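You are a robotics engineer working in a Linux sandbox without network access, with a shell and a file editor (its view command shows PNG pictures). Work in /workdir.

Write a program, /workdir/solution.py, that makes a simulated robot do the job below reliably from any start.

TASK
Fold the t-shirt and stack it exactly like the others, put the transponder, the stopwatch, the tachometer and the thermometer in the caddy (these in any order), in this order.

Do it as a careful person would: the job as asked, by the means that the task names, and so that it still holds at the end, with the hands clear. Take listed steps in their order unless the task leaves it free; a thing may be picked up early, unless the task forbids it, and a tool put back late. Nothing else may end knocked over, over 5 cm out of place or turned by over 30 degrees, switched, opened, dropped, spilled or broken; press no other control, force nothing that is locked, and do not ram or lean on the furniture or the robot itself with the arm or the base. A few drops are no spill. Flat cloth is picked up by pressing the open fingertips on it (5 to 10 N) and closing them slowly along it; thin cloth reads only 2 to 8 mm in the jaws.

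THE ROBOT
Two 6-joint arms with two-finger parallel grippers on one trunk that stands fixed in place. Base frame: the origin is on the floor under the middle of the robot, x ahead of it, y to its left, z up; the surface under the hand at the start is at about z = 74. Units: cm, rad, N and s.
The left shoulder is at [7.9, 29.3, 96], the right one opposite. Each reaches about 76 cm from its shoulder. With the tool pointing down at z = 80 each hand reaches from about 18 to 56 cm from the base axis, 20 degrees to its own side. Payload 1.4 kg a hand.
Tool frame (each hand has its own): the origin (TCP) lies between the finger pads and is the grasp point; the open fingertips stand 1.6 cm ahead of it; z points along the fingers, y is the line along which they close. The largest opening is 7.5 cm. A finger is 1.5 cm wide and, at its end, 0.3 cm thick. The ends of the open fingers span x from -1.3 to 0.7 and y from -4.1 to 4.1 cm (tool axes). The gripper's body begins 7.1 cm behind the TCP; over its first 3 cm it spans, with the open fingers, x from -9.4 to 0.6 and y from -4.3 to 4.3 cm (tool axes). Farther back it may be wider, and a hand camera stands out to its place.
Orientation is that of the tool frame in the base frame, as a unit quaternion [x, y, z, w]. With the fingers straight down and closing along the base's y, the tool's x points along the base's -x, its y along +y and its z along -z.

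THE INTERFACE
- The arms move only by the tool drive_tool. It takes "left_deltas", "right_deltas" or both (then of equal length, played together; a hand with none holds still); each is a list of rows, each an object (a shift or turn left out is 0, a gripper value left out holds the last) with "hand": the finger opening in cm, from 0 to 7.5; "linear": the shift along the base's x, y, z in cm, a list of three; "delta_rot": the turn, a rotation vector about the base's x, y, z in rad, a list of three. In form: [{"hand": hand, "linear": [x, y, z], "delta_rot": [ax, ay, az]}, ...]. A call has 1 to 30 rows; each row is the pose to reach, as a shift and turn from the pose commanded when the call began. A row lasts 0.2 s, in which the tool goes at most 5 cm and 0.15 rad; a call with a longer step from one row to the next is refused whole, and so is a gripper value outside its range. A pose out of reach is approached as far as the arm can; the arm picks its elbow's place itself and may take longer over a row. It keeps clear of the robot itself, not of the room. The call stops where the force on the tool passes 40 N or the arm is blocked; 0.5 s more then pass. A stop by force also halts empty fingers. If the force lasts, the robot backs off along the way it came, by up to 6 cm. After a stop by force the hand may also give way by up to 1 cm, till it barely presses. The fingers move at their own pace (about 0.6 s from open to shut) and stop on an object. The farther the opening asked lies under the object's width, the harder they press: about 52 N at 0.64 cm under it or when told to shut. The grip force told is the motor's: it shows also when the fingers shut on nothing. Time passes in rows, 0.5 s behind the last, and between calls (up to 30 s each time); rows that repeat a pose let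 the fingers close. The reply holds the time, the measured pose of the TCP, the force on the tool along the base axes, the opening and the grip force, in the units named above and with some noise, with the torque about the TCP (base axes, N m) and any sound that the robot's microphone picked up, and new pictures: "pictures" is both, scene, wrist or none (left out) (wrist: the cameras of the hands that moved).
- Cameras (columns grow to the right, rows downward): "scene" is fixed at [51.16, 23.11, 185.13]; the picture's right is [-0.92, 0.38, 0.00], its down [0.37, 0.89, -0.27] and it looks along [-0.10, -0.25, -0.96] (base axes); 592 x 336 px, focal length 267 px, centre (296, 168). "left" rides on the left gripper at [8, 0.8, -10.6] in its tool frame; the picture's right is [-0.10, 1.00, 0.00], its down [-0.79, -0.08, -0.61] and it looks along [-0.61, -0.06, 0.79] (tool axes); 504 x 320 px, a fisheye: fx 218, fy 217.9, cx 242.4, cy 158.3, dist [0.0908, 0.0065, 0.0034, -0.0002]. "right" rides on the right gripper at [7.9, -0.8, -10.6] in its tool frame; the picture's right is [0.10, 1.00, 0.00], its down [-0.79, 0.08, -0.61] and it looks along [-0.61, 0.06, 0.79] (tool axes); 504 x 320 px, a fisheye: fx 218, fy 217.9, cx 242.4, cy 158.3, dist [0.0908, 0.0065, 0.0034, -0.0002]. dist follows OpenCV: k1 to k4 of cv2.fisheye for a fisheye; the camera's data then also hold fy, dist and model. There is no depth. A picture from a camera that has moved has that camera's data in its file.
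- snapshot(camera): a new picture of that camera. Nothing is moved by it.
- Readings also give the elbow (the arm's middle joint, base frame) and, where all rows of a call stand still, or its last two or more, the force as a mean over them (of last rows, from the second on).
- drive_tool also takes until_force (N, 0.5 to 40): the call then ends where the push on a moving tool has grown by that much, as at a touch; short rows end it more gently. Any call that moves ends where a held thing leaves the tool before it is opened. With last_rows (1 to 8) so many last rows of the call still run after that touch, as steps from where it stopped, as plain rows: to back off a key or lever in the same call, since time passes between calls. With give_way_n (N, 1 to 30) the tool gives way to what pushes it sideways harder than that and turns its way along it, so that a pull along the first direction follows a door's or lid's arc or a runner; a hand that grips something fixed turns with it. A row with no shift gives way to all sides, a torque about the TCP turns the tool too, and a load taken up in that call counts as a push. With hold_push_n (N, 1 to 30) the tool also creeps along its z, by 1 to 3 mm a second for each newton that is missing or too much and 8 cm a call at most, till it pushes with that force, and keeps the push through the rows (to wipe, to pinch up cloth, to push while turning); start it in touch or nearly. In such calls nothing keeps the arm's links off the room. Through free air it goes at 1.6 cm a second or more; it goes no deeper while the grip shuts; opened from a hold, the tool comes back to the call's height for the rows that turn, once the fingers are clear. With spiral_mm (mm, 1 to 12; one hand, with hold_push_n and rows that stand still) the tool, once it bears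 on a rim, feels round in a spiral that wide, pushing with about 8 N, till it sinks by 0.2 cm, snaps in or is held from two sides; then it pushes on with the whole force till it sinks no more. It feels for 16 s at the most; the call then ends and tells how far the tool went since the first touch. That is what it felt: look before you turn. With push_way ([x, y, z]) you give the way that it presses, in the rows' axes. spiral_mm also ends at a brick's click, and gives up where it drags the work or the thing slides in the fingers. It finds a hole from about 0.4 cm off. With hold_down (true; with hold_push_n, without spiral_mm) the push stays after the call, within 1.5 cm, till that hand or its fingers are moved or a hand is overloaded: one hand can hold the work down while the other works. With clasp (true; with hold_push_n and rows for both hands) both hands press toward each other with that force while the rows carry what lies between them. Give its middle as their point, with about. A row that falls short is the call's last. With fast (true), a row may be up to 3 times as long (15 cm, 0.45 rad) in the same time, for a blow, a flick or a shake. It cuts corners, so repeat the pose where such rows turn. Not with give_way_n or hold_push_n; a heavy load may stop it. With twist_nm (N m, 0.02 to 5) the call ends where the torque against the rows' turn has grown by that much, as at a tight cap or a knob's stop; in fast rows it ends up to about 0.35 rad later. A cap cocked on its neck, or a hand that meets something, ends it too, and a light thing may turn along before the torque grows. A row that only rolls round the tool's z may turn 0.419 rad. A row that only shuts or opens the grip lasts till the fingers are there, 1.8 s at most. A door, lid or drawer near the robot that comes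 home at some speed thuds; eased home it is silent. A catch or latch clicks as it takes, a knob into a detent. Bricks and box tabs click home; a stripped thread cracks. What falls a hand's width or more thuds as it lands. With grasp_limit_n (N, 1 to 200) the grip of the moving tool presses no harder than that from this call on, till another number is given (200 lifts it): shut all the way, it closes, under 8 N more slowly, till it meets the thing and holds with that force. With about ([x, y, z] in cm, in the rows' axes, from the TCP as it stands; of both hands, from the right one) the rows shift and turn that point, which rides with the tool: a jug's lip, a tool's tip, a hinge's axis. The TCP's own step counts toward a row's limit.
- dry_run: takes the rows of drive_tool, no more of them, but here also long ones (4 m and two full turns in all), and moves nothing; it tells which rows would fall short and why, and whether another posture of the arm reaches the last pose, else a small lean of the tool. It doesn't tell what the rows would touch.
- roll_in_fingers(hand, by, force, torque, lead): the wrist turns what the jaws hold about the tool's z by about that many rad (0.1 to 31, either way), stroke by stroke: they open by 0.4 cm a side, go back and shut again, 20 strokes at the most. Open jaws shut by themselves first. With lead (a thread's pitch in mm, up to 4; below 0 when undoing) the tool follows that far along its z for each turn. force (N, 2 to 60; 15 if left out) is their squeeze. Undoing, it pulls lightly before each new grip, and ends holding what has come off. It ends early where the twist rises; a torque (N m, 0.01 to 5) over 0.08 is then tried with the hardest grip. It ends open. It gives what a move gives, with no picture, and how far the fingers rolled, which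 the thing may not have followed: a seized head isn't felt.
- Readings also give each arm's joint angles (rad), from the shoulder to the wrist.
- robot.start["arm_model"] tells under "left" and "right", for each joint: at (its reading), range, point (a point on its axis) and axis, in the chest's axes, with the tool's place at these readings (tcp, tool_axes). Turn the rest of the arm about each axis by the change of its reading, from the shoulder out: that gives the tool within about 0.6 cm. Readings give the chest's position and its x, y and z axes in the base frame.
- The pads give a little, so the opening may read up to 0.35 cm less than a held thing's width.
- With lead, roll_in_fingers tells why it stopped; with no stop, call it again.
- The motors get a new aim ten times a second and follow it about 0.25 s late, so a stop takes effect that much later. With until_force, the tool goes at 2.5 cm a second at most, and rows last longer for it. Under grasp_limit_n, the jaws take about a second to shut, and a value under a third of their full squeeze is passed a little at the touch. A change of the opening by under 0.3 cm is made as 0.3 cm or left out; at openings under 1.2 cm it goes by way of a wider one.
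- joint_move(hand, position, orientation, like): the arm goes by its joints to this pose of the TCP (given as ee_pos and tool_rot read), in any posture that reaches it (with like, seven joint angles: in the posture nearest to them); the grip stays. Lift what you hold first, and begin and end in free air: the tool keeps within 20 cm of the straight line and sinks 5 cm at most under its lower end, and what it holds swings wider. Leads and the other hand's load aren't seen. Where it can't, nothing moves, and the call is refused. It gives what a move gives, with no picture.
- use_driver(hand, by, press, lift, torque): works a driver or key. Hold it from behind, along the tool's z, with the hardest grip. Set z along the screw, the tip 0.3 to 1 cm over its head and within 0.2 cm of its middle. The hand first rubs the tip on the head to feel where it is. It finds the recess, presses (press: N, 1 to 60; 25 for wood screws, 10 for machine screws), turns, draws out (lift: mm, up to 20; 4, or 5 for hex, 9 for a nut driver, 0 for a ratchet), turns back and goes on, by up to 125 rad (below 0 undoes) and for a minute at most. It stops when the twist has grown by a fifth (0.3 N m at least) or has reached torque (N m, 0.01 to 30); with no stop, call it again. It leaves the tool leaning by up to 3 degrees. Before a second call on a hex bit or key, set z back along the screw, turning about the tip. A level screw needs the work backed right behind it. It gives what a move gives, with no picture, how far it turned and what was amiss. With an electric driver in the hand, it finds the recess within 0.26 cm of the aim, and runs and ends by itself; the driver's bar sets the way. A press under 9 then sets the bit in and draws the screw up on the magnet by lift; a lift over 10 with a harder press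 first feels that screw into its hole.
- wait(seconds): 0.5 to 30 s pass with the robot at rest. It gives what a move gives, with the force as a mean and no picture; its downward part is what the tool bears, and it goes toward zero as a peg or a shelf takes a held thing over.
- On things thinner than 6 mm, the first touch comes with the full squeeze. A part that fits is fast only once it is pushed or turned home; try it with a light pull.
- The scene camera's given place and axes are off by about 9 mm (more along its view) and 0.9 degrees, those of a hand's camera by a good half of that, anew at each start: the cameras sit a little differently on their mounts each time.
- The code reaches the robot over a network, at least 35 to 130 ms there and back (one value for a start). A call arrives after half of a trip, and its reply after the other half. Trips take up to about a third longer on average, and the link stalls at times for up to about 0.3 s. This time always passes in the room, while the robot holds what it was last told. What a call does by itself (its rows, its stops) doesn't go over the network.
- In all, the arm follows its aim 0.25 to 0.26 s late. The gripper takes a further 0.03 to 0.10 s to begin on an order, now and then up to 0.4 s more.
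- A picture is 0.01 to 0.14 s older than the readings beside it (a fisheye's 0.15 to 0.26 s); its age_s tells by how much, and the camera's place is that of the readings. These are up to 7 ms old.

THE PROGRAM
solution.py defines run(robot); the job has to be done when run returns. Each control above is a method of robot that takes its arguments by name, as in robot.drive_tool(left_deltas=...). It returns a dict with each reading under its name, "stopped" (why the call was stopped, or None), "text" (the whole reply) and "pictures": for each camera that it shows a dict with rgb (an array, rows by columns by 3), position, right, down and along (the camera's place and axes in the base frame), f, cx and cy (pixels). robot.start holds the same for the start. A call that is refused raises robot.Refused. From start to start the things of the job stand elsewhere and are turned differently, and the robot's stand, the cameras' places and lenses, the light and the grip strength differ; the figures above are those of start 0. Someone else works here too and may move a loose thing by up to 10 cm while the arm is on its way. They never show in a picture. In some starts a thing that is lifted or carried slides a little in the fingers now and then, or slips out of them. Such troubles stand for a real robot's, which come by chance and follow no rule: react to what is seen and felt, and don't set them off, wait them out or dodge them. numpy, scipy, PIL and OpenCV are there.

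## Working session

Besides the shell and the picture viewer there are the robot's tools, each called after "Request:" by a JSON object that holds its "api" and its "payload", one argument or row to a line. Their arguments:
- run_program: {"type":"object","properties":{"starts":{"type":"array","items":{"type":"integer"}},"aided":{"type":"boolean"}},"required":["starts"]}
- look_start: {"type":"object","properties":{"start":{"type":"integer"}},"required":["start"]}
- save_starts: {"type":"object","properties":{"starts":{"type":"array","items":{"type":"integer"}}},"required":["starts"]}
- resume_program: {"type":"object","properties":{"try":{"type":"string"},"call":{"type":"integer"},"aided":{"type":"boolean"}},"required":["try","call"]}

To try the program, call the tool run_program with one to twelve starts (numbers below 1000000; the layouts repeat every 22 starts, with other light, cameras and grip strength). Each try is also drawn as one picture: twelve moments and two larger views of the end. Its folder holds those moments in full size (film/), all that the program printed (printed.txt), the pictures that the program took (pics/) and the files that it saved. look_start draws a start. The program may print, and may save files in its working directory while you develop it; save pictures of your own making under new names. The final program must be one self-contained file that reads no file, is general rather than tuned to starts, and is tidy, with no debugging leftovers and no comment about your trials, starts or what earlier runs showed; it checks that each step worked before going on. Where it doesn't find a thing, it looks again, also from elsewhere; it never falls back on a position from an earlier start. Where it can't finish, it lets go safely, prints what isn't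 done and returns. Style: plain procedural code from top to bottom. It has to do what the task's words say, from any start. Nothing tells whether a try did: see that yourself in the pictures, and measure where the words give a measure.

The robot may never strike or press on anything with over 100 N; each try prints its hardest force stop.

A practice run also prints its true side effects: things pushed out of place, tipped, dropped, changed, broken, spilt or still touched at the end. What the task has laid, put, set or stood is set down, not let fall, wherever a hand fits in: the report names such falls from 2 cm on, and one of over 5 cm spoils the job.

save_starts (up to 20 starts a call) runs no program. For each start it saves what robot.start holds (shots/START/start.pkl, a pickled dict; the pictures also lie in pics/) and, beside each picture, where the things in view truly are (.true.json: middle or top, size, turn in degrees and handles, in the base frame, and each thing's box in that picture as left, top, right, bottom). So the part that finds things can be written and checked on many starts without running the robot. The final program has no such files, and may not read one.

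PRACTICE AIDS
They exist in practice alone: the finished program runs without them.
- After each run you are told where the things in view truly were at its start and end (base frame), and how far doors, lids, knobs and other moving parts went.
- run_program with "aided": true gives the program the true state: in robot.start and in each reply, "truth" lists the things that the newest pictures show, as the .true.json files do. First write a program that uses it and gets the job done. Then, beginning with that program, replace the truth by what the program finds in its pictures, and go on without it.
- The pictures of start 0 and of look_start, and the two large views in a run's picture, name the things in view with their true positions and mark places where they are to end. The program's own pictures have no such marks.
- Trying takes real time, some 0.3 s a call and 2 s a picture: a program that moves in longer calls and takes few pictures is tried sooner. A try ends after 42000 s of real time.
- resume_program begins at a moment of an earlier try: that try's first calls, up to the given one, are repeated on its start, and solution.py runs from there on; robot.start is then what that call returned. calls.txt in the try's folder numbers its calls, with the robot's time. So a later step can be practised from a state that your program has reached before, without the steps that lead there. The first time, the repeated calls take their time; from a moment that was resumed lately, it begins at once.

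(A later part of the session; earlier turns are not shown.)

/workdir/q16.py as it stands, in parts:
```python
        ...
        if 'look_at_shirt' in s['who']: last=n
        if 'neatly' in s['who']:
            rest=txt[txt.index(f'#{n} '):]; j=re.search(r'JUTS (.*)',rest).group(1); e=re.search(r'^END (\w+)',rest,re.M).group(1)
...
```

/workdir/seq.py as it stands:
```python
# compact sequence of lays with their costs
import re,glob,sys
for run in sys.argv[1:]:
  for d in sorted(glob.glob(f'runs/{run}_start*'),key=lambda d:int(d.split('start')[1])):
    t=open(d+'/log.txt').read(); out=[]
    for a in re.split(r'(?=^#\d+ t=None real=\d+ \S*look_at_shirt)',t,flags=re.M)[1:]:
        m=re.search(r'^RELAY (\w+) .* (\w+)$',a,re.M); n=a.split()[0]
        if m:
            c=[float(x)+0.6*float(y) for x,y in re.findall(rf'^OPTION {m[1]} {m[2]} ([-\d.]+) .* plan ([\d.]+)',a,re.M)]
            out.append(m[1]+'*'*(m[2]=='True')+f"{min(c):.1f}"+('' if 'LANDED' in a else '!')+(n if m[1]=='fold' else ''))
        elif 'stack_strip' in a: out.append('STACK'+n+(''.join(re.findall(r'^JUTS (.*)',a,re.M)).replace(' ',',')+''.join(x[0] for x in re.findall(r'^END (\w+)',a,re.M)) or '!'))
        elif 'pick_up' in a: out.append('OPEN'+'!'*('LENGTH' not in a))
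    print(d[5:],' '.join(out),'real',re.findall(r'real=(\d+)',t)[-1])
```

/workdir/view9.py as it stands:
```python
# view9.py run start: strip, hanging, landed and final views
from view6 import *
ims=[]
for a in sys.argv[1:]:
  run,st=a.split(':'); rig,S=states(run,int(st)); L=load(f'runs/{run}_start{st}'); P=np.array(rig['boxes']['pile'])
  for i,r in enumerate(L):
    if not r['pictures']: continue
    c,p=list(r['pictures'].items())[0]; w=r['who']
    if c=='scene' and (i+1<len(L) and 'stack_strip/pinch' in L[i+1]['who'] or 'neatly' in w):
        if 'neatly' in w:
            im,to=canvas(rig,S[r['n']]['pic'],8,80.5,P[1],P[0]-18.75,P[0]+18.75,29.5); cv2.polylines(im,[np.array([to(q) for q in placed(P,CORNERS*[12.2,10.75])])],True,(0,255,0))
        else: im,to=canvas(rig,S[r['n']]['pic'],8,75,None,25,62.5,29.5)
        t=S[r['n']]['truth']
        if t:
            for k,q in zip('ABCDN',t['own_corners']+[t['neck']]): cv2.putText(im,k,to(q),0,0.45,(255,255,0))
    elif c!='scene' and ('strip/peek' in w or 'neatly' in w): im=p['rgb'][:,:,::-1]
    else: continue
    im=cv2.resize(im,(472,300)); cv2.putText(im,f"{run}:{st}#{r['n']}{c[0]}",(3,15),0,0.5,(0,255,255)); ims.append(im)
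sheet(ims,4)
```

Request:
{"api": "run_program", "payload": {
  "starts": [57,58,59,60,61,62,63,64,65,66,67,68],
  "aided": true
}}

```text
start 57: the program ran to its end; ended at 369 s after 296 calls; force stops 0; side effects: none; picture: runs/025_start57/film.png
truly, at the start (base frame, cm): orange club t-shirt middle [42.1, -4.5, 77.5], its own corners (two of the hem, then the upper outer ends) [[50.2, -5.0, 74.2], [42.6, -6.8, 74.1], [40.4, 5.3, 74.1], [48.2, -11.8, 74.3]], the middle of its top edge [33.0, 0.8, 74.1], 17% lying open; transponder middle [41.9, 23.9, 74.8], turned -97.0 degrees; race caddy top [28.2, 31.7, 74.4], turned -90.0 degrees; stopwatch middle [52.1, 37.2, 74.8], turned -30.0 degrees; tachometer middle [65.7, 27.5, 74.9], turned -84.0 degrees; thermometer middle [48.0, 23.3, 74.9], turned -143.0 degrees; caddy middle [28.2, 31.7, 75.7], turned -90.0 degrees; folded club t-shirt middle [30.0, -40.2, 77.1], turned -87.0 degrees; folded club t-shirt middle [30.0, -40.8, 75.0], turned -89.0 degrees
truly, at the end (base frame, cm): orange club t-shirt middle [29.6, -39.0, 79.9], its own corners (two of the hem, then the upper outer ends) [[40.8, -32.8, 78.9], [39.9, -47.1, 78.8], [36.9, -37.1, 81.1], [33.0, -38.9, 78.7]], the middle of its top edge [41.2, -35.4, 79.2], 25% lying open; transponder middle [32.1, 28.7, 75.2], turned 92.0 degrees; race caddy top [28.2, 31.7, 74.4], turned -90.0 degrees; stopwatch middle [25.5, 28.7, 75.2], turned 1.0 degrees; tachometer middle [25.0, 35.2, 75.3], turned 1.0 degrees; thermometer middle [31.3, 35.3, 75.3], turned 1.0 degrees; caddy middle [28.2, 31.7, 75.7], turned -90.0 degrees; folded club t-shirt middle [30.0, -40.2, 77.1], turned -87.0 degrees; folded club t-shirt middle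 [30.0, -40.8, 75.0], turned -89.0 degrees
truly, parts that move: bit case lid turns from 0 (shut) to 180 (open) degrees: 180 at the start, 180 to 180 on the way, 180 at the end

start 58: the program ran to its end; ended at 686 s after 543 calls; force stops 0; side effects: none; picture: runs/025_start58/film.png
truly, at the start (base frame, cm): orange club t-shirt middle [42.0, -2.3, 77.7], its own corners (two of the hem, then the upper outer ends) [[40.8, 4.5, 74.2], [43.8, 0.0, 74.2], [43.0, -13.3, 74.1], [35.7, -0.9, 74.5]], the middle of its top edge [41.3, -5.7, 79.8], 17% lying open; transponder middle [56.2, 19.4, 74.8], turned -24.0 degrees; race caddy top [28.2, 31.7, 74.4], turned -90.0 degrees; stopwatch middle [47.8, 42.9, 74.8], turned 82.0 degrees; tachometer middle [51.5, 33.6, 74.9], turned -3.0 degrees; thermometer middle [61.8, 23.6, 74.9], turned 178.0 degrees; caddy middle [28.2, 31.7, 75.7], turned -90.0 degrees; folded club t-shirt middle [30.1, -42.8, 77.1], turned -89.0 degrees; folded club t-shirt middle [29.9, -43.6, 75.0], turned -91.0 degrees
truly, at the end (base frame, cm): orange club t-shirt middle [30.5, -42.5, 79.6], its own corners (two of the hem, then the upper outer ends) [[42.3, -36.8, 79.0], [39.9, -51.2, 78.5], [35.8, -44.4, 79.3], [34.6, -42.5, 78.6]], the middle of its top edge [42.5, -41.5, 78.2], 29% lying open; transponder middle [31.7, 27.8, 75.2], turned 88.0 degrees; race caddy top [28.0, 31.8, 74.4], turned -90.0 degrees; stopwatch middle [25.3, 28.2, 75.2], turned -160.0 degrees; tachometer middle [23.3, 35.1, 75.3], turned 0.0 degrees; thermometer middle [31.0, 33.8, 75.3], turned 180.0 degrees; caddy middle [28.0, 31.8, 75.7], turned -90.0 degrees; folded club t-shirt middle [30.1, -42.8, 77.1], turned -89.0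 degrees; folded club t-shirt middle [29.9, -43.6, 75.0], turned -91.0 degrees
truly, parts that move: bit case lid turns from 0 (shut) to 180 (open) degrees: 180 at the start, 180 to 180 on the way, 180 at the end

start 59: the program ran to its end; ended at 496 s after 354 calls; force stops 0; side effects: none; picture: runs/025_start59/film.png
truly, at the start (base frame, cm): orange club t-shirt middle [42.0, 2.7, 77.7], its own corners (two of the hem, then the upper outer ends) [[40.8, 9.5, 74.2], [43.8, 5.0, 74.2], [43.0, -8.3, 74.1], [35.7, 4.1, 74.5]], the middle of its top edge [41.3, -0.7, 79.8], 17% lying open; transponder middle [42.2, 29.0, 74.8], turned -161.0 degrees; race caddy top [28.2, 36.7, 74.4], turned -90.0 degrees; stopwatch middle [47.4, 44.8, 74.8], turned -168.0 degrees; tachometer middle [57.9, 39.3, 74.9], turned -87.0 degrees; thermometer middle [49.7, 28.8, 74.9], turned -40.0 degrees; caddy middle [28.2, 36.7, 75.7], turned -90.0 degrees; folded club t-shirt middle [30.1, -37.8, 77.1], turned -89.0 degrees; folded club t-shirt middle [29.9, -38.6, 75.0], turned -91.0 degrees
truly, at the end (base frame, cm): orange club t-shirt middle [28.9, -36.8, 80.0], its own corners (two of the hem, then the upper outer ends) [[38.3, -34.3, 78.7], [35.5, -40.3, 78.4], [34.7, -35.7, 80.2], [31.2, -39.4, 79.7]], the middle of its top edge [43.4, -35.8, 77.9], 26% lying open; transponder middle [32.1, 32.9, 75.2], turned -90.0 degrees; race caddy top [28.7, 36.7, 74.4], turned -89.0 degrees; stopwatch middle [25.7, 33.5, 75.2], turned -167.0 degrees; tachometer middle [25.1, 40.7, 75.3], turned 1.0 degrees; thermometer middle [31.8, 39.4, 75.3], turned 0.0 degrees; folded club t-shirt middle [30.1, -37.8, 77.1], turned -89.0 degrees; caddy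 middle [28.7, 36.7, 75.7], turned -89.0 degrees; folded club t-shirt middle [29.9, -38.6, 75.0], turned -91.0 degrees
truly, parts that move: bit case lid turns from 0 (shut) to 180 (open) degrees: 180 at the start, 180 to 180 on the way, 180 at the end

start 60: the program ran to its end; ended at 522 s after 387 calls; force stops 0; side effects: none; picture: runs/025_start60/film.png
truly, at the start (base frame, cm): orange club t-shirt middle [44.0, 5.3, 77.7], its own corners (two of the hem, then the upper outer ends) [[45.2, -1.5, 74.2], [42.2, 3.0, 74.2], [43.0, 16.3, 74.1], [50.3, 3.9, 74.5]], the middle of its top edge [44.7, 8.7, 79.8], 16% lying open; transponder middle [44.6, 36.3, 74.8], turned -58.0 degrees; race caddy top [28.2, 41.7, 74.4], turned -90.0 degrees; stopwatch middle [62.5, 38.0, 74.8], turned -42.0 degrees; tachometer middle [42.8, 50.6, 74.9], turned 33.0 degrees; thermometer middle [52.1, 33.4, 74.9], turned -68.0 degrees; caddy middle [28.2, 41.7, 75.7], turned -90.0 degrees; folded club t-shirt middle [29.4, -30.2, 77.1], turned -86.0 degrees; folded club t-shirt middle [29.5, -30.8, 75.0], turned -89.0 degrees
truly, at the end (base frame, cm): orange club t-shirt middle [28.4, -28.5, 80.0], its own corners (two of the hem, then the upper outer ends) [[36.6, -25.5, 79.0], [32.5, -29.3, 78.7], [35.3, -27.6, 78.7], [32.1, -27.2, 78.9]], the middle of its top edge [43.0, -26.7, 76.4], 28% lying open; transponder middle [31.9, 37.8, 75.2], turned 90.0 degrees; race caddy top [28.2, 41.7, 74.4], turned -90.0 degrees; stopwatch middle [25.0, 38.1, 75.2], turned 4.0 degrees; tachometer middle [25.1, 45.1, 75.3], turned -180.0 degrees; thermometer middle [30.8, 44.6, 75.3], turned 1.0 degrees; folded club t-shirt middle [29.4, -30.2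, 77.1], turned -86.0 degrees; folded club t-shirt middle [29.5, -30.8, 75.0], turned -89.0 degrees; caddy middle [28.2, 41.7, 75.7], turned -90.0 degrees
truly, parts that move: bit case lid turns from 0 (shut) to 180 (open) degrees: 180 at the start, 180 to 180 on the way, 180 at the end

start 61: the program ran to its end; ended at 527 s after 406 calls; force stops 0; side effects: none; picture: runs/025_start61/film.png
truly, at the start (base frame, cm): orange club t-shirt middle [47.0, -2.3, 77.7], its own corners (two of the hem, then the upper outer ends) [[45.8, 4.5, 74.2], [48.8, 0.0, 74.2], [48.0, -13.3, 74.1], [40.7, -0.9, 74.5]], the middle of its top edge [46.3, -5.7, 79.8], 17% lying open; transponder middle [47.2, 23.6, 74.8], turned -81.0 degrees; race caddy top [33.2, 31.7, 74.4], turned -90.0 degrees; stopwatch middle [52.3, 41.1, 74.8], turned -121.0 degrees; tachometer middle [55.1, 31.9, 74.9], turned -57.0 degrees; thermometer middle [56.5, 19.5, 74.9], turned -156.0 degrees; caddy middle [33.2, 31.7, 75.7], turned -90.0 degrees; folded club t-shirt middle [34.7, -37.3, 77.1], turned -85.0 degrees; folded club t-shirt middle [34.9, -37.7, 75.0], turned -87.0 degrees
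truly, at the end (base frame, cm): orange club t-shirt middle [34.0, -36.6, 79.9], its own corners (two of the hem, then the upper outer ends) [[43.3, -32.9, 79.2], [42.6, -42.9, 78.7], [41.5, -34.8, 79.9], [36.7, -38.0, 79.5]], the middle of its top edge [46.6, -34.9, 77.7], 27% lying open; transponder middle [36.9, 27.3, 75.2], turned 91.0 degrees; race caddy top [33.2, 31.7, 74.4], turned -90.0 degrees; stopwatch middle [30.7, 28.5, 75.2], turned 0.0 degrees; tachometer middle [29.9, 35.2, 75.3], turned 1.0 degrees; thermometer middle [36.5, 33.8, 75.3], turned 1.0 degrees; caddy middle [33.2, 31.7, 75.7], turned -90.0 degrees; folded club t-shirt middle [34.5, -37.6, 77.1], turned -84.0 degrees; folded club t-shirt middle [34.9, -37.8, 75.0], turned -87.0 degrees
truly, parts that move: bit case lid turns from 0 (shut) to 180 (open) degrees: 180 at the start, 180 to 180 on the way, 180 at the end

start 62: the program ran to its end; ended at 470 s after 354 calls; force stops 0; side effects: none; picture: runs/025_start62/film.png
truly, at the start (base frame, cm): orange club t-shirt middle [42.1, 5.5, 77.5], its own corners (two of the hem, then the upper outer ends) [[50.2, 5.0, 74.2], [42.6, 3.2, 74.1], [40.4, 15.3, 74.1], [48.2, -1.8, 74.3]], the middle of its top edge [33.0, 10.8, 74.1], 17% lying open; transponder middle [45.7, 36.2, 74.8], turned 90.0 degrees; race caddy top [28.2, 41.7, 74.4], turned -90.0 degrees; stopwatch middle [46.4, 50.7, 74.8], turned 16.0 degrees; tachometer middle [63.7, 41.1, 74.9], turned -45.0 degrees; thermometer middle [62.3, 32.1, 74.9], turned 152.0 degrees; caddy middle [28.2, 41.7, 75.7], turned -90.0 degrees; folded club t-shirt middle [29.9, -27.5, 77.1], turned -87.0 degrees; folded club t-shirt middle [29.9, -28.1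, 75.0], turned -89.0 degrees
truly, at the end (base frame, cm): orange club t-shirt middle [27.9, -27.7, 79.8], its own corners (two of the hem, then the upper outer ends) [[37.5, -22.8, 79.0], [36.1, -33.3, 78.3], [34.1, -25.2, 79.4], [30.8, -29.6, 78.6]], the middle of its top edge [39.7, -26.6, 78.3], 26% lying open; transponder middle [31.4, 38.5, 75.2], turned 95.0 degrees; race caddy top [28.2, 41.7, 74.4], turned -90.0 degrees; stopwatch middle [25.3, 38.7, 75.2], turned 17.0 degrees; tachometer middle [24.5, 45.2, 75.3], turned 2.0 degrees; thermometer middle [31.1, 44.3, 75.3], turned -178.0 degrees; folded club t-shirt middle [29.9, -27.5, 77.1], turned -87.0 degrees; folded club t-shirt middle [29.9, -28.1, 75.0], turned -89.0 degrees; caddy middle [28.2, 41.7, 75.7], turned -90.0 degrees
truly, parts that move: bit case lid turns from 0 (shut) to 180 (open) degrees: 180 at the start, 180 to 180 on the way, 180 at the end

start 63: the program ran to its end; ended at 714 s after 484 calls; force stops 0; side effects: none; picture: runs/025_start63/film.png
truly, at the start (base frame, cm): orange club t-shirt middle [42.1, 5.5, 77.5], its own corners (two of the hem, then the upper outer ends) [[50.2, 5.0, 74.2], [42.6, 3.2, 74.1], [40.4, 15.3, 74.1], [48.2, -1.8, 74.3]], the middle of its top edge [33.0, 10.8, 74.1], 17% lying open; transponder middle [47.6, 34.8, 74.8], turned 74.0 degrees; race caddy top [28.2, 41.7, 74.4], turned -90.0 degrees; stopwatch middle [43.3, 43.0, 74.8], turned -100.0 degrees; tachometer middle [55.9, 48.2, 74.9], turned 155.0 degrees; thermometer middle [58.5, 35.2, 74.9], turned -58.0 degrees; caddy middle [28.2, 41.7, 75.7], turned -90.0 degrees; folded club t-shirt middle [30.1, -32.8, 77.1], turned -89.0 degrees; folded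 club t-shirt middle [29.9, -33.6, 75.0], turned -91.0 degrees
truly, at the end (base frame, cm): orange club t-shirt middle [29.3, -32.8, 79.7], its own corners (two of the hem, then the upper outer ends) [[38.1, -27.6, 79.4], [36.9, -40.9, 78.3], [37.1, -34.5, 78.7], [35.9, -30.4, 79.7]], the middle of its top edge [41.6, -34.3, 78.3], 29% lying open; transponder middle [32.3, 37.8, 75.2], turned 89.0 degrees; race caddy top [28.7, 41.8, 74.4], turned -90.0 degrees; stopwatch middle [25.9, 38.3, 75.2], turned 0.0 degrees; tachometer middle [25.4, 45.2, 75.3], turned 180.0 degrees; thermometer middle [31.8, 44.5, 75.3], turned 0.0 degrees; folded club t-shirt middle [29.9, -33.6, 75.0], turned -91.0 degrees; caddy middle [28.7, 41.8, 75.7], turned -90.0 degrees
truly, parts that move: bit case lid turns from 0 (shut) to 180 (open) degrees: 180 at the start, 180 to 180 on the way, 180 at the end; tripod leg turns from 0 (shut) to 55 (open) degrees: -0 at the start, -0 to -0 on the way, -0 at the end

start 64: the program ran to its end; ended at 527 s after 393 calls; force stops 0; side effects: none; picture: runs/025_start64/film.png
truly, at the start (base frame, cm): orange club t-shirt middle [44.0, -4.7, 77.7], its own corners (two of the hem, then the upper outer ends) [[45.2, -11.5, 74.2], [42.2, -7.1, 74.2], [43.0, 6.3, 74.1], [50.3, -6.1, 74.5]], the middle of its top edge [44.7, -1.3, 79.8], 16% lying open; transponder middle [44.9, 24.9, 74.8], turned -119.0 degrees; race caddy top [28.2, 31.7, 74.4], turned -90.0 degrees; stopwatch middle [68.3, 37.4, 74.8], turned 25.0 degrees; tachometer middle [44.5, 34.4, 74.9], turned 54.0 degrees; thermometer middle [53.0, 24.9, 74.9], turned -45.0 degrees; caddy middle [28.2, 31.7, 75.7], turned -90.0 degrees
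truly, at the end (base frame, cm): orange club t-shirt middle [29.7, -42.3, 79.9], its own corners (two of the hem, then the upper outer ends) [[37.3, -35.5, 80.8], [36.3, -51.0, 79.2], [34.9, -41.6, 80.1], [35.1, -37.9, 79.8]], the middle of its top edge [41.0, -41.2, 78.1], 27% lying open; transponder middle [31.7, 27.7, 75.2], turned -89.0 degrees; race caddy top [28.2, 31.7, 74.4], turned -90.0 degrees; stopwatch middle [25.4, 28.0, 75.2], turned -180.0 degrees; tachometer middle [24.7, 34.2, 75.3], turned 180.0 degrees; thermometer middle [30.1, 34.5, 75.3], turned 0.0 degrees; caddy middle [28.2, 31.7, 75.7], turned -90.0 degrees; folded club t-shirt middle [29.3, -42.6, 77.1], turned -90.0 degrees; folded club t-shirt middle [29.0, -43.5, 75.0], turned -93.0 degrees
truly, parts that move: bit case lid turns from 0 (shut) to 180 (open) degrees: 180 at the start, 180 to 180 on the way, 180 at the end

start 65: the program ran to its end; ended at 821 s after 639 calls; force stops 0; side effects: none; picture: runs/025_start65/film.png
truly, at the start (base frame, cm): orange club t-shirt middle [43.9, -2.5, 77.5], its own corners (two of the hem, then the upper outer ends) [[35.8, -2.0, 74.2], [43.4, -0.2, 74.1], [45.6, -12.3, 74.1], [37.8, 4.8, 74.3]], the middle of its top edge [53.0, -7.8, 74.1], 17% lying open; transponder middle [48.0, 25.8, 74.8], turned -82.0 degrees; race caddy top [28.2, 31.7, 74.4], turned -90.0 degrees; stopwatch middle [56.0, 42.5, 74.8], turned 132.0 degrees; tachometer middle [50.1, 33.9, 74.9], turned 12.0 degrees; thermometer middle [68.3, 23.1, 74.9], turned 106.0 degrees; caddy middle [28.2, 31.7, 75.7], turned -90.0 degrees; folded club t-shirt middle [30.7, -40.3, 77.1], turned -86.0 degrees; folded club t-shirt middle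 [30.8, -40.9, 75.0], turned -89.0 degrees
truly, at the end (base frame, cm): orange club t-shirt middle [29.4, -39.5, 79.8], its own corners (two of the hem, then the upper outer ends) [[40.2, -31.4, 80.1], [40.5, -43.8, 78.4], [35.2, -37.7, 79.2], [33.0, -34.7, 80.2]], the middle of its top edge [40.5, -38.2, 78.3], 27% lying open; transponder middle [32.0, 27.6, 75.2], turned 91.0 degrees; race caddy top [28.2, 31.7, 74.4], turned -90.0 degrees; stopwatch middle [25.4, 27.2, 75.2], turned -179.0 degrees; tachometer middle [25.0, 33.9, 75.3], turned 179.0 degrees; thermometer middle [56.6, 28.3, 74.9], turned 86.0 degrees; caddy middle [28.2, 31.7, 75.7], turned -90.0 degrees; folded club t-shirt middle [30.7, -40.3, 77.1], turned -86.0 degrees; folded club t-shirt middle [30.8, -40.9, 75.0], turned -89.0 degrees
truly, parts that move: bit case lid turns from 0 (shut) to 180 (open) degrees: 180 at the start, 180 to 180 on the way, 180 at the end
Not done: not in the caddy: thermometer

start 66: the program ran to its end; ended at 551 s after 399 calls; force stops 0; side effects: none; picture: runs/025_start66/film.png
truly, at the start (base frame, cm): orange club t-shirt middle [44.0, 0.3, 77.7], its own corners (two of the hem, then the upper outer ends) [[45.2, -6.5, 74.2], [42.2, -2.0, 74.2], [43.0, 11.3, 74.1], [50.3, -1.1, 74.5]], the middle of its top edge [44.7, 3.7, 79.8], 16% lying open; transponder middle [40.1, 29.0, 74.8], turned -88.0 degrees; race caddy top [28.2, 36.7, 74.4], turned -90.0 degrees; stopwatch middle [51.9, 40.1, 74.8], turned 149.0 degrees; tachometer middle [40.3, 39.9, 74.9], turned 169.0 degrees; thermometer middle [63.9, 26.0, 74.9], turned -144.0 degrees; caddy middle [28.2, 36.7, 75.7], turned -90.0 degrees; folded club t-shirt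 middle [30.4, -32.9, 77.1], turned -83.0 degrees; folded club t-shirt middle [30.7, -33.3, 75.0], turned -85.0 degrees
truly, at the end (base frame, cm): orange club t-shirt middle [29.9, -32.4, 79.7], its own corners (two of the hem, then the upper outer ends) [[40.3, -23.9, 78.3], [40.2, -37.6, 78.9], [36.5, -32.1, 80.2], [32.8, -33.9, 79.0]], the middle of its top edge [41.3, -30.4, 78.6], 28% lying open; transponder middle [32.7, 32.5, 75.2], turned -91.0 degrees; race caddy top [29.0, 36.6, 74.4], turned -89.0 degrees; stopwatch middle [26.5, 33.4, 75.2], turned 179.0 degrees; tachometer middle [40.0, 39.8, 74.9], turned 171.0 degrees; thermometer middle [31.9, 39.4, 75.3], turned 0.0 degrees; folded club t-shirt middle [30.4, -32.9, 77.1], turned -83.0 degrees; folded club t-shirt middle [30.7, -33.3, 75.0], turned -85.0 degrees; caddy middle [29.0, 36.6, 75.7], turned -89.0 degrees
truly, parts that move: bit case lid turns from 0 (shut) to 180 (open) degrees: 180 at the start, 180 to 180 on the way, 180 at the end
Not done: not in the caddy: tachometer

start 67: the program ran to its end; ended at 1441 s after 957 calls; force stops 0; side effects: club tee is still touched; picture: runs/025_start67/film.png
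truly, at the start (base frame, cm): orange club t-shirt middle [42.1, -4.5, 77.5], its own corners (two of the hem, then the upper outer ends) [[50.2, -5.0, 74.2], [42.6, -6.8, 74.1], [40.4, 5.3, 74.1], [48.2, -11.8, 74.3]], the middle of its top edge [33.0, 0.8, 74.1], 17% lying open; transponder middle [51.3, 25.2, 74.8], turned -5.0 degrees; race caddy top [28.2, 31.7, 74.4], turned -90.0 degrees; stopwatch middle [44.9, 30.3, 74.8], turned 82.0 degrees; tachometer middle [53.6, 36.7, 74.9], turned -153.0 degrees; thermometer middle [60.6, 24.1, 74.9], turned 121.0 degrees; caddy middle [28.2, 31.7, 75.7], turned -90.0 degrees; folded club t-shirt middle [28.9, -39.5, 77.1], turned -89.0 degrees; folded club t-shirt middle [28.7, -40.3, 75.0], turned -92.0 degrees
truly, at the end (base frame, cm): orange club t-shirt middle [24.2, 13.3, 77.1], its own corners (two of the hem, then the upper outer ends) [[26.5, 18.0, 74.5], [24.0, 19.3, 74.2], [20.6, 15.7, 74.3], [31.0, 6.0, 74.1]], the middle of its top edge [28.7, 12.1, 74.1], 19% lying open; transponder middle [30.9, 27.8, 75.2], turned 88.0 degrees; race caddy top [28.2, 31.8, 74.4], turned -90.0 degrees; stopwatch middle [25.1, 28.7, 75.2], turned 178.0 degrees; tachometer middle [25.0, 35.5, 75.3], turned -2.0 degrees; thermometer middle [31.4, 33.9, 75.3], turned 177.0 degrees; caddy middle [28.2, 31.8, 75.7], turned -90.0 degrees; folded club t-shirt middle [28.9, -39.5, 77.1], turned -89.0 degrees; folded club t-shirt middle [28.7, -40.3, 75.0], turned -92.0 degrees
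truly, parts that move: bit case lid turns from 0 (shut) to 180 (open) degrees: 180 at the start, 180 to 180 on the way, 180 at the end
Not done: time

start 68: the program ran to its end; ended at 494 s after 347 calls; force stops 0; side effects: none; picture: runs/025_start68/film.png
truly, at the start (base frame, cm): orange club t-shirt middle [43.9, 2.5, 77.5], its own corners (two of the hem, then the upper outer ends) [[35.8, 2.9, 74.2], [43.4, 4.8, 74.1], [45.6, -7.3, 74.1], [37.8, 9.8, 74.3]], the middle of its top edge [53.0, -2.8, 74.1], 17% lying open; transponder middle [43.2, 30.4, 74.8], turned -109.0 degrees; race caddy top [28.2, 36.7, 74.4], turned -90.0 degrees; stopwatch middle [44.0, 40.7, 74.8], turned -36.0 degrees; tachometer middle [52.8, 39.0, 74.9], turned -1.0 degrees; thermometer middle [61.3, 30.1, 74.9], turned 45.0 degrees; caddy middle [28.2, 36.7, 75.7], turned -90.0 degrees; folded club t-shirt middle [29.7, -37.7, 77.1], turned -92.0 degrees; folded club t-shirt middle [29.4, -38.7, 75.0], turned -94.0 degrees
truly, at the end (base frame, cm): orange club t-shirt middle [29.0, -37.4, 79.6], its own corners (two of the hem, then the upper outer ends) [[40.9, -32.5, 78.8], [38.4, -44.2, 78.9], [33.9, -37.0, 79.5], [33.1, -37.3, 78.7]], the middle of its top edge [40.9, -37.6, 78.5], 28% lying open; transponder middle [32.2, 32.3, 75.2], turned -90.0 degrees; race caddy top [28.3, 36.8, 74.4], turned -90.0 degrees; stopwatch middle [25.5, 33.4, 75.2], turned -2.0 degrees; tachometer middle [25.2, 39.3, 75.3], turned -2.0 degrees; thermometer middle [31.4, 38.1, 75.3], turned 180.0 degrees; folded club t-shirt middle [29.7, -37.6, 77.1], turned -92.0 degrees; caddy middle [28.3, 36.8, 75.7], turned -90.0 degrees; folded club t-shirt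 middle [29.4, -38.7, 75.0], turned -94.0 degrees
truly, parts that move: bit case lid turns from 0 (shut) to 180 (open) degrees: 180 at the start, 180 to 180 on the way, 180 at the end
```

```bash
cd /workdir && export OMP_NUM_THREADS=1 && python seq.py 025; grep -H "^BULGES\|^BRUSH\|JUTS\|^PRINT" runs/025_start*/log.txt | sed 's/runs.025_start//; s/.log.txt//' | awk -F: '{if($1!=p)printf "\n%s:",$1; p=$1; printf " %s",$2}'; echo; sed -i "s/'neatly' in s/'square_up' in s/" q16.py; sed -i "s/'neatly'/'square_up'/g" view9.py; python q16.py 025
```

```text
025_start57 OPEN guess-0.9 side*2.2 fold2.2#80 STACK#90[0.3,0.6,0.4]T real 2430
025_start58 OPEN guess-0.7 hem3.6 side4.4 fold1.3#124 STACK#134[4.9,0.8,1.4]F OPEN guess-1.0 side2.0 fold0.5#210 STACK#220[1.2,1.2,0.8]T real 5772
025_start59 OPEN side2.3 fold3.3#72 side*6.7 side*4.4 side*3.9 side*3.2 top3.7 side5.2 fold1.3#125 STACK#135[-0.2,,0.1,,1.4]T real 4193
025_start60 OPEN guess-0.9 side*2.8 side*3.6 side*4.2 fold1.0#114 STACK#124[0.5,0.5,1.6]T real 3414
025_start61 OPEN top*3.3 hem*3.6 side5.2 top3.9 side2.8 fold0.7#102 STACK#112[-0.2,,0.3,,1.1]T real 3724
025_start62 OPEN guess-0.4 top4.9 side5.2 fold2.9#88 side*6.5 side*2.5 fold1.4#112 STACK#122[-0.5,,0.4,,0.2]T real 3813
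025_start63 OPEN guess-0.6 OPEN guess-1.1 hem*2.2 side4.6 side*3.4! side*3.8! side*4.1! top4.8 hem*5.2 side2.8 fold1.4!#179 fold1.7#186 STACK#196[0.3,1.2,0.4]T real 5698
025_start64 OPEN! OPEN guess-0.1 hem*2.4 side3.1 fold1.1#113 side*4.7 side*2.5 fold1.5#137 STACK#147[-0.7,,1.2,,1.3]T real 4617
025_start65 OPEN guess-0.4 OPEN guess-0.5 hem3.4 side4.0 side*3.5 top3.5 side3.1 fold0.9#177 STACK#187[,1.4,,0.1,-0.9]T real 5332
025_start66 OPEN guess-0.2 OPEN hem*3.3 side*4.4 fold2.5#110 STACK#120[,1.3,,0.9,-0.2]T real 4352
025_start67 OPEN guess-0.4 top5.1 hem*3.4 side4.0 side*2.8 fold0.9#100 STACK#110[0.5,1.3,2.8]F guess-0.1 side5.7 fold1.5#172 STACK#182[0.5,0.8,1.9]F top*4.6 hem*3.7 side2.5 fold2.6#252 STACK#262[0.2,0.8,2.3]F OPEN guess-1.3 hem3.7 side3.6 fold0.5#348 STACK#358[0.2,1.3,2.1]F guess-0.3 top4.8 hem*3.7 side2.7 fold0.5#430 STACK#440[1.,,2.5,2.3]F OPEN real 11872
025_start68 OPEN guess-0.6 top4.8 hem*2.7 side2.9 fold0.6#102 STACK#112[1.,,0.5,0.2]T real 3819

57: BULGES [ 0.3 -2.   0.6  1.5] JUTS [0.3 0.6 0.4] PRINT [1.3 2.2]
58: BULGES [4.9 3.8 0.8 4.7] JUTS [4.9 0.8 1.4] PRINT [1.2 0.5] BULGES [1.1 0.5 1.8 4.7] BRUSH [-0.  -0.3 -0.1] BULGES [1.2 0.2 1.2 2.8] JUTS [1.2 1.2 0.8] PRINT [1.2 0.9]
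59: BULGES [-0.2 -0.2  0.1  0.6] JUTS [-0.2  0.1  1.4] PRINT [ 0.2 -0.6]
60: BULGES [1.4 4.4 0.5 0.7] BRUSH [-0.1  0.1 -0.1] BULGES [0.5 3.4 0.5 0.7] JUTS [0.5 0.5 1.6] PRINT [ 1.5 -1.6]
61: BULGES [-0.2 -0.2  0.3  0.8] JUTS [-0.2  0.3  1.1] PRINT [ 1.6 -0.2]
62: BULGES [-0.5 -0.5  0.4  3.5] JUTS [-0.5  0.4  0.2] PRINT [ 1.2 -1.3]
63: BULGES [ 0.4 -0.1  1.9  2.8] BRUSH [ 0.2 -0.2 -0. ] BULGES [ 0.3 -0.1  1.2  2.7] JUTS [0.3 1.2 0.4] PRINT [ 1.2 -1.3]
64: BULGES [-0.7  0.4  1.2  7.8] JUTS [-0.7  1.2  1.3] PRINT [ 3.2 -1.4]
65: BULGES [ 2.   3.9  0.  -0.7] BRUSH [ 0.1  0.2 -0.2] BULGES [ 1.5  3.5  0.  -0.7] BRUSH [ 0.2  0.1 -0.2] BULGES [ 1.4  3.6 -0.  -1.2] BRUSH [ 0.2  0.2 -0.2] BULGES [ 1.4  3.6  0.1 -0.6] JUTS [ 1.4  0.1 -0.9] PRINT [-0.6 -2.3]
66: BULGES [1.3 3.9 0.9 3.8] JUTS [ 1.3  0.9 -0.2] PRINT [0.7 0.5]
67: BULGES [ 0.5 -0.8  1.4  2.4] BRUSH [-0.1 -0.2 -0.2] BULGES [ 0.5 -0.8  1.3  1.8] JUTS [0.5 1.3 2.8] BULGES [0.5 1.6 0.8 1.6] JUTS [0.5 0.8 1.9] BULGES [0.2 0.7 0.8 0.6] JUTS [0.2 0.8 2.3] BULGES [ 0.2 -1.3  1.3  3.4] JUTS [0.2 1.3 2.1] BULGES [1.  1.3 3.  2.1] BRUSH [ 0.1 -0.3  0.1] BULGES [1.  0.9 2.8 7.1] BRUSH [ 0.1 -0.2 -0. ] BULGES [1.  0.4 2.3 7.6] BRUSH [-0.1 -0.2  0. ] BULGES [1.  0.4 2.5 1.1] JUTS [1.  2.5 2.3]
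68: BULGES [1.  4.2 0.5 0.9] JUTS [1.  0.5 0.2] PRINT [ 2. -0.]
```

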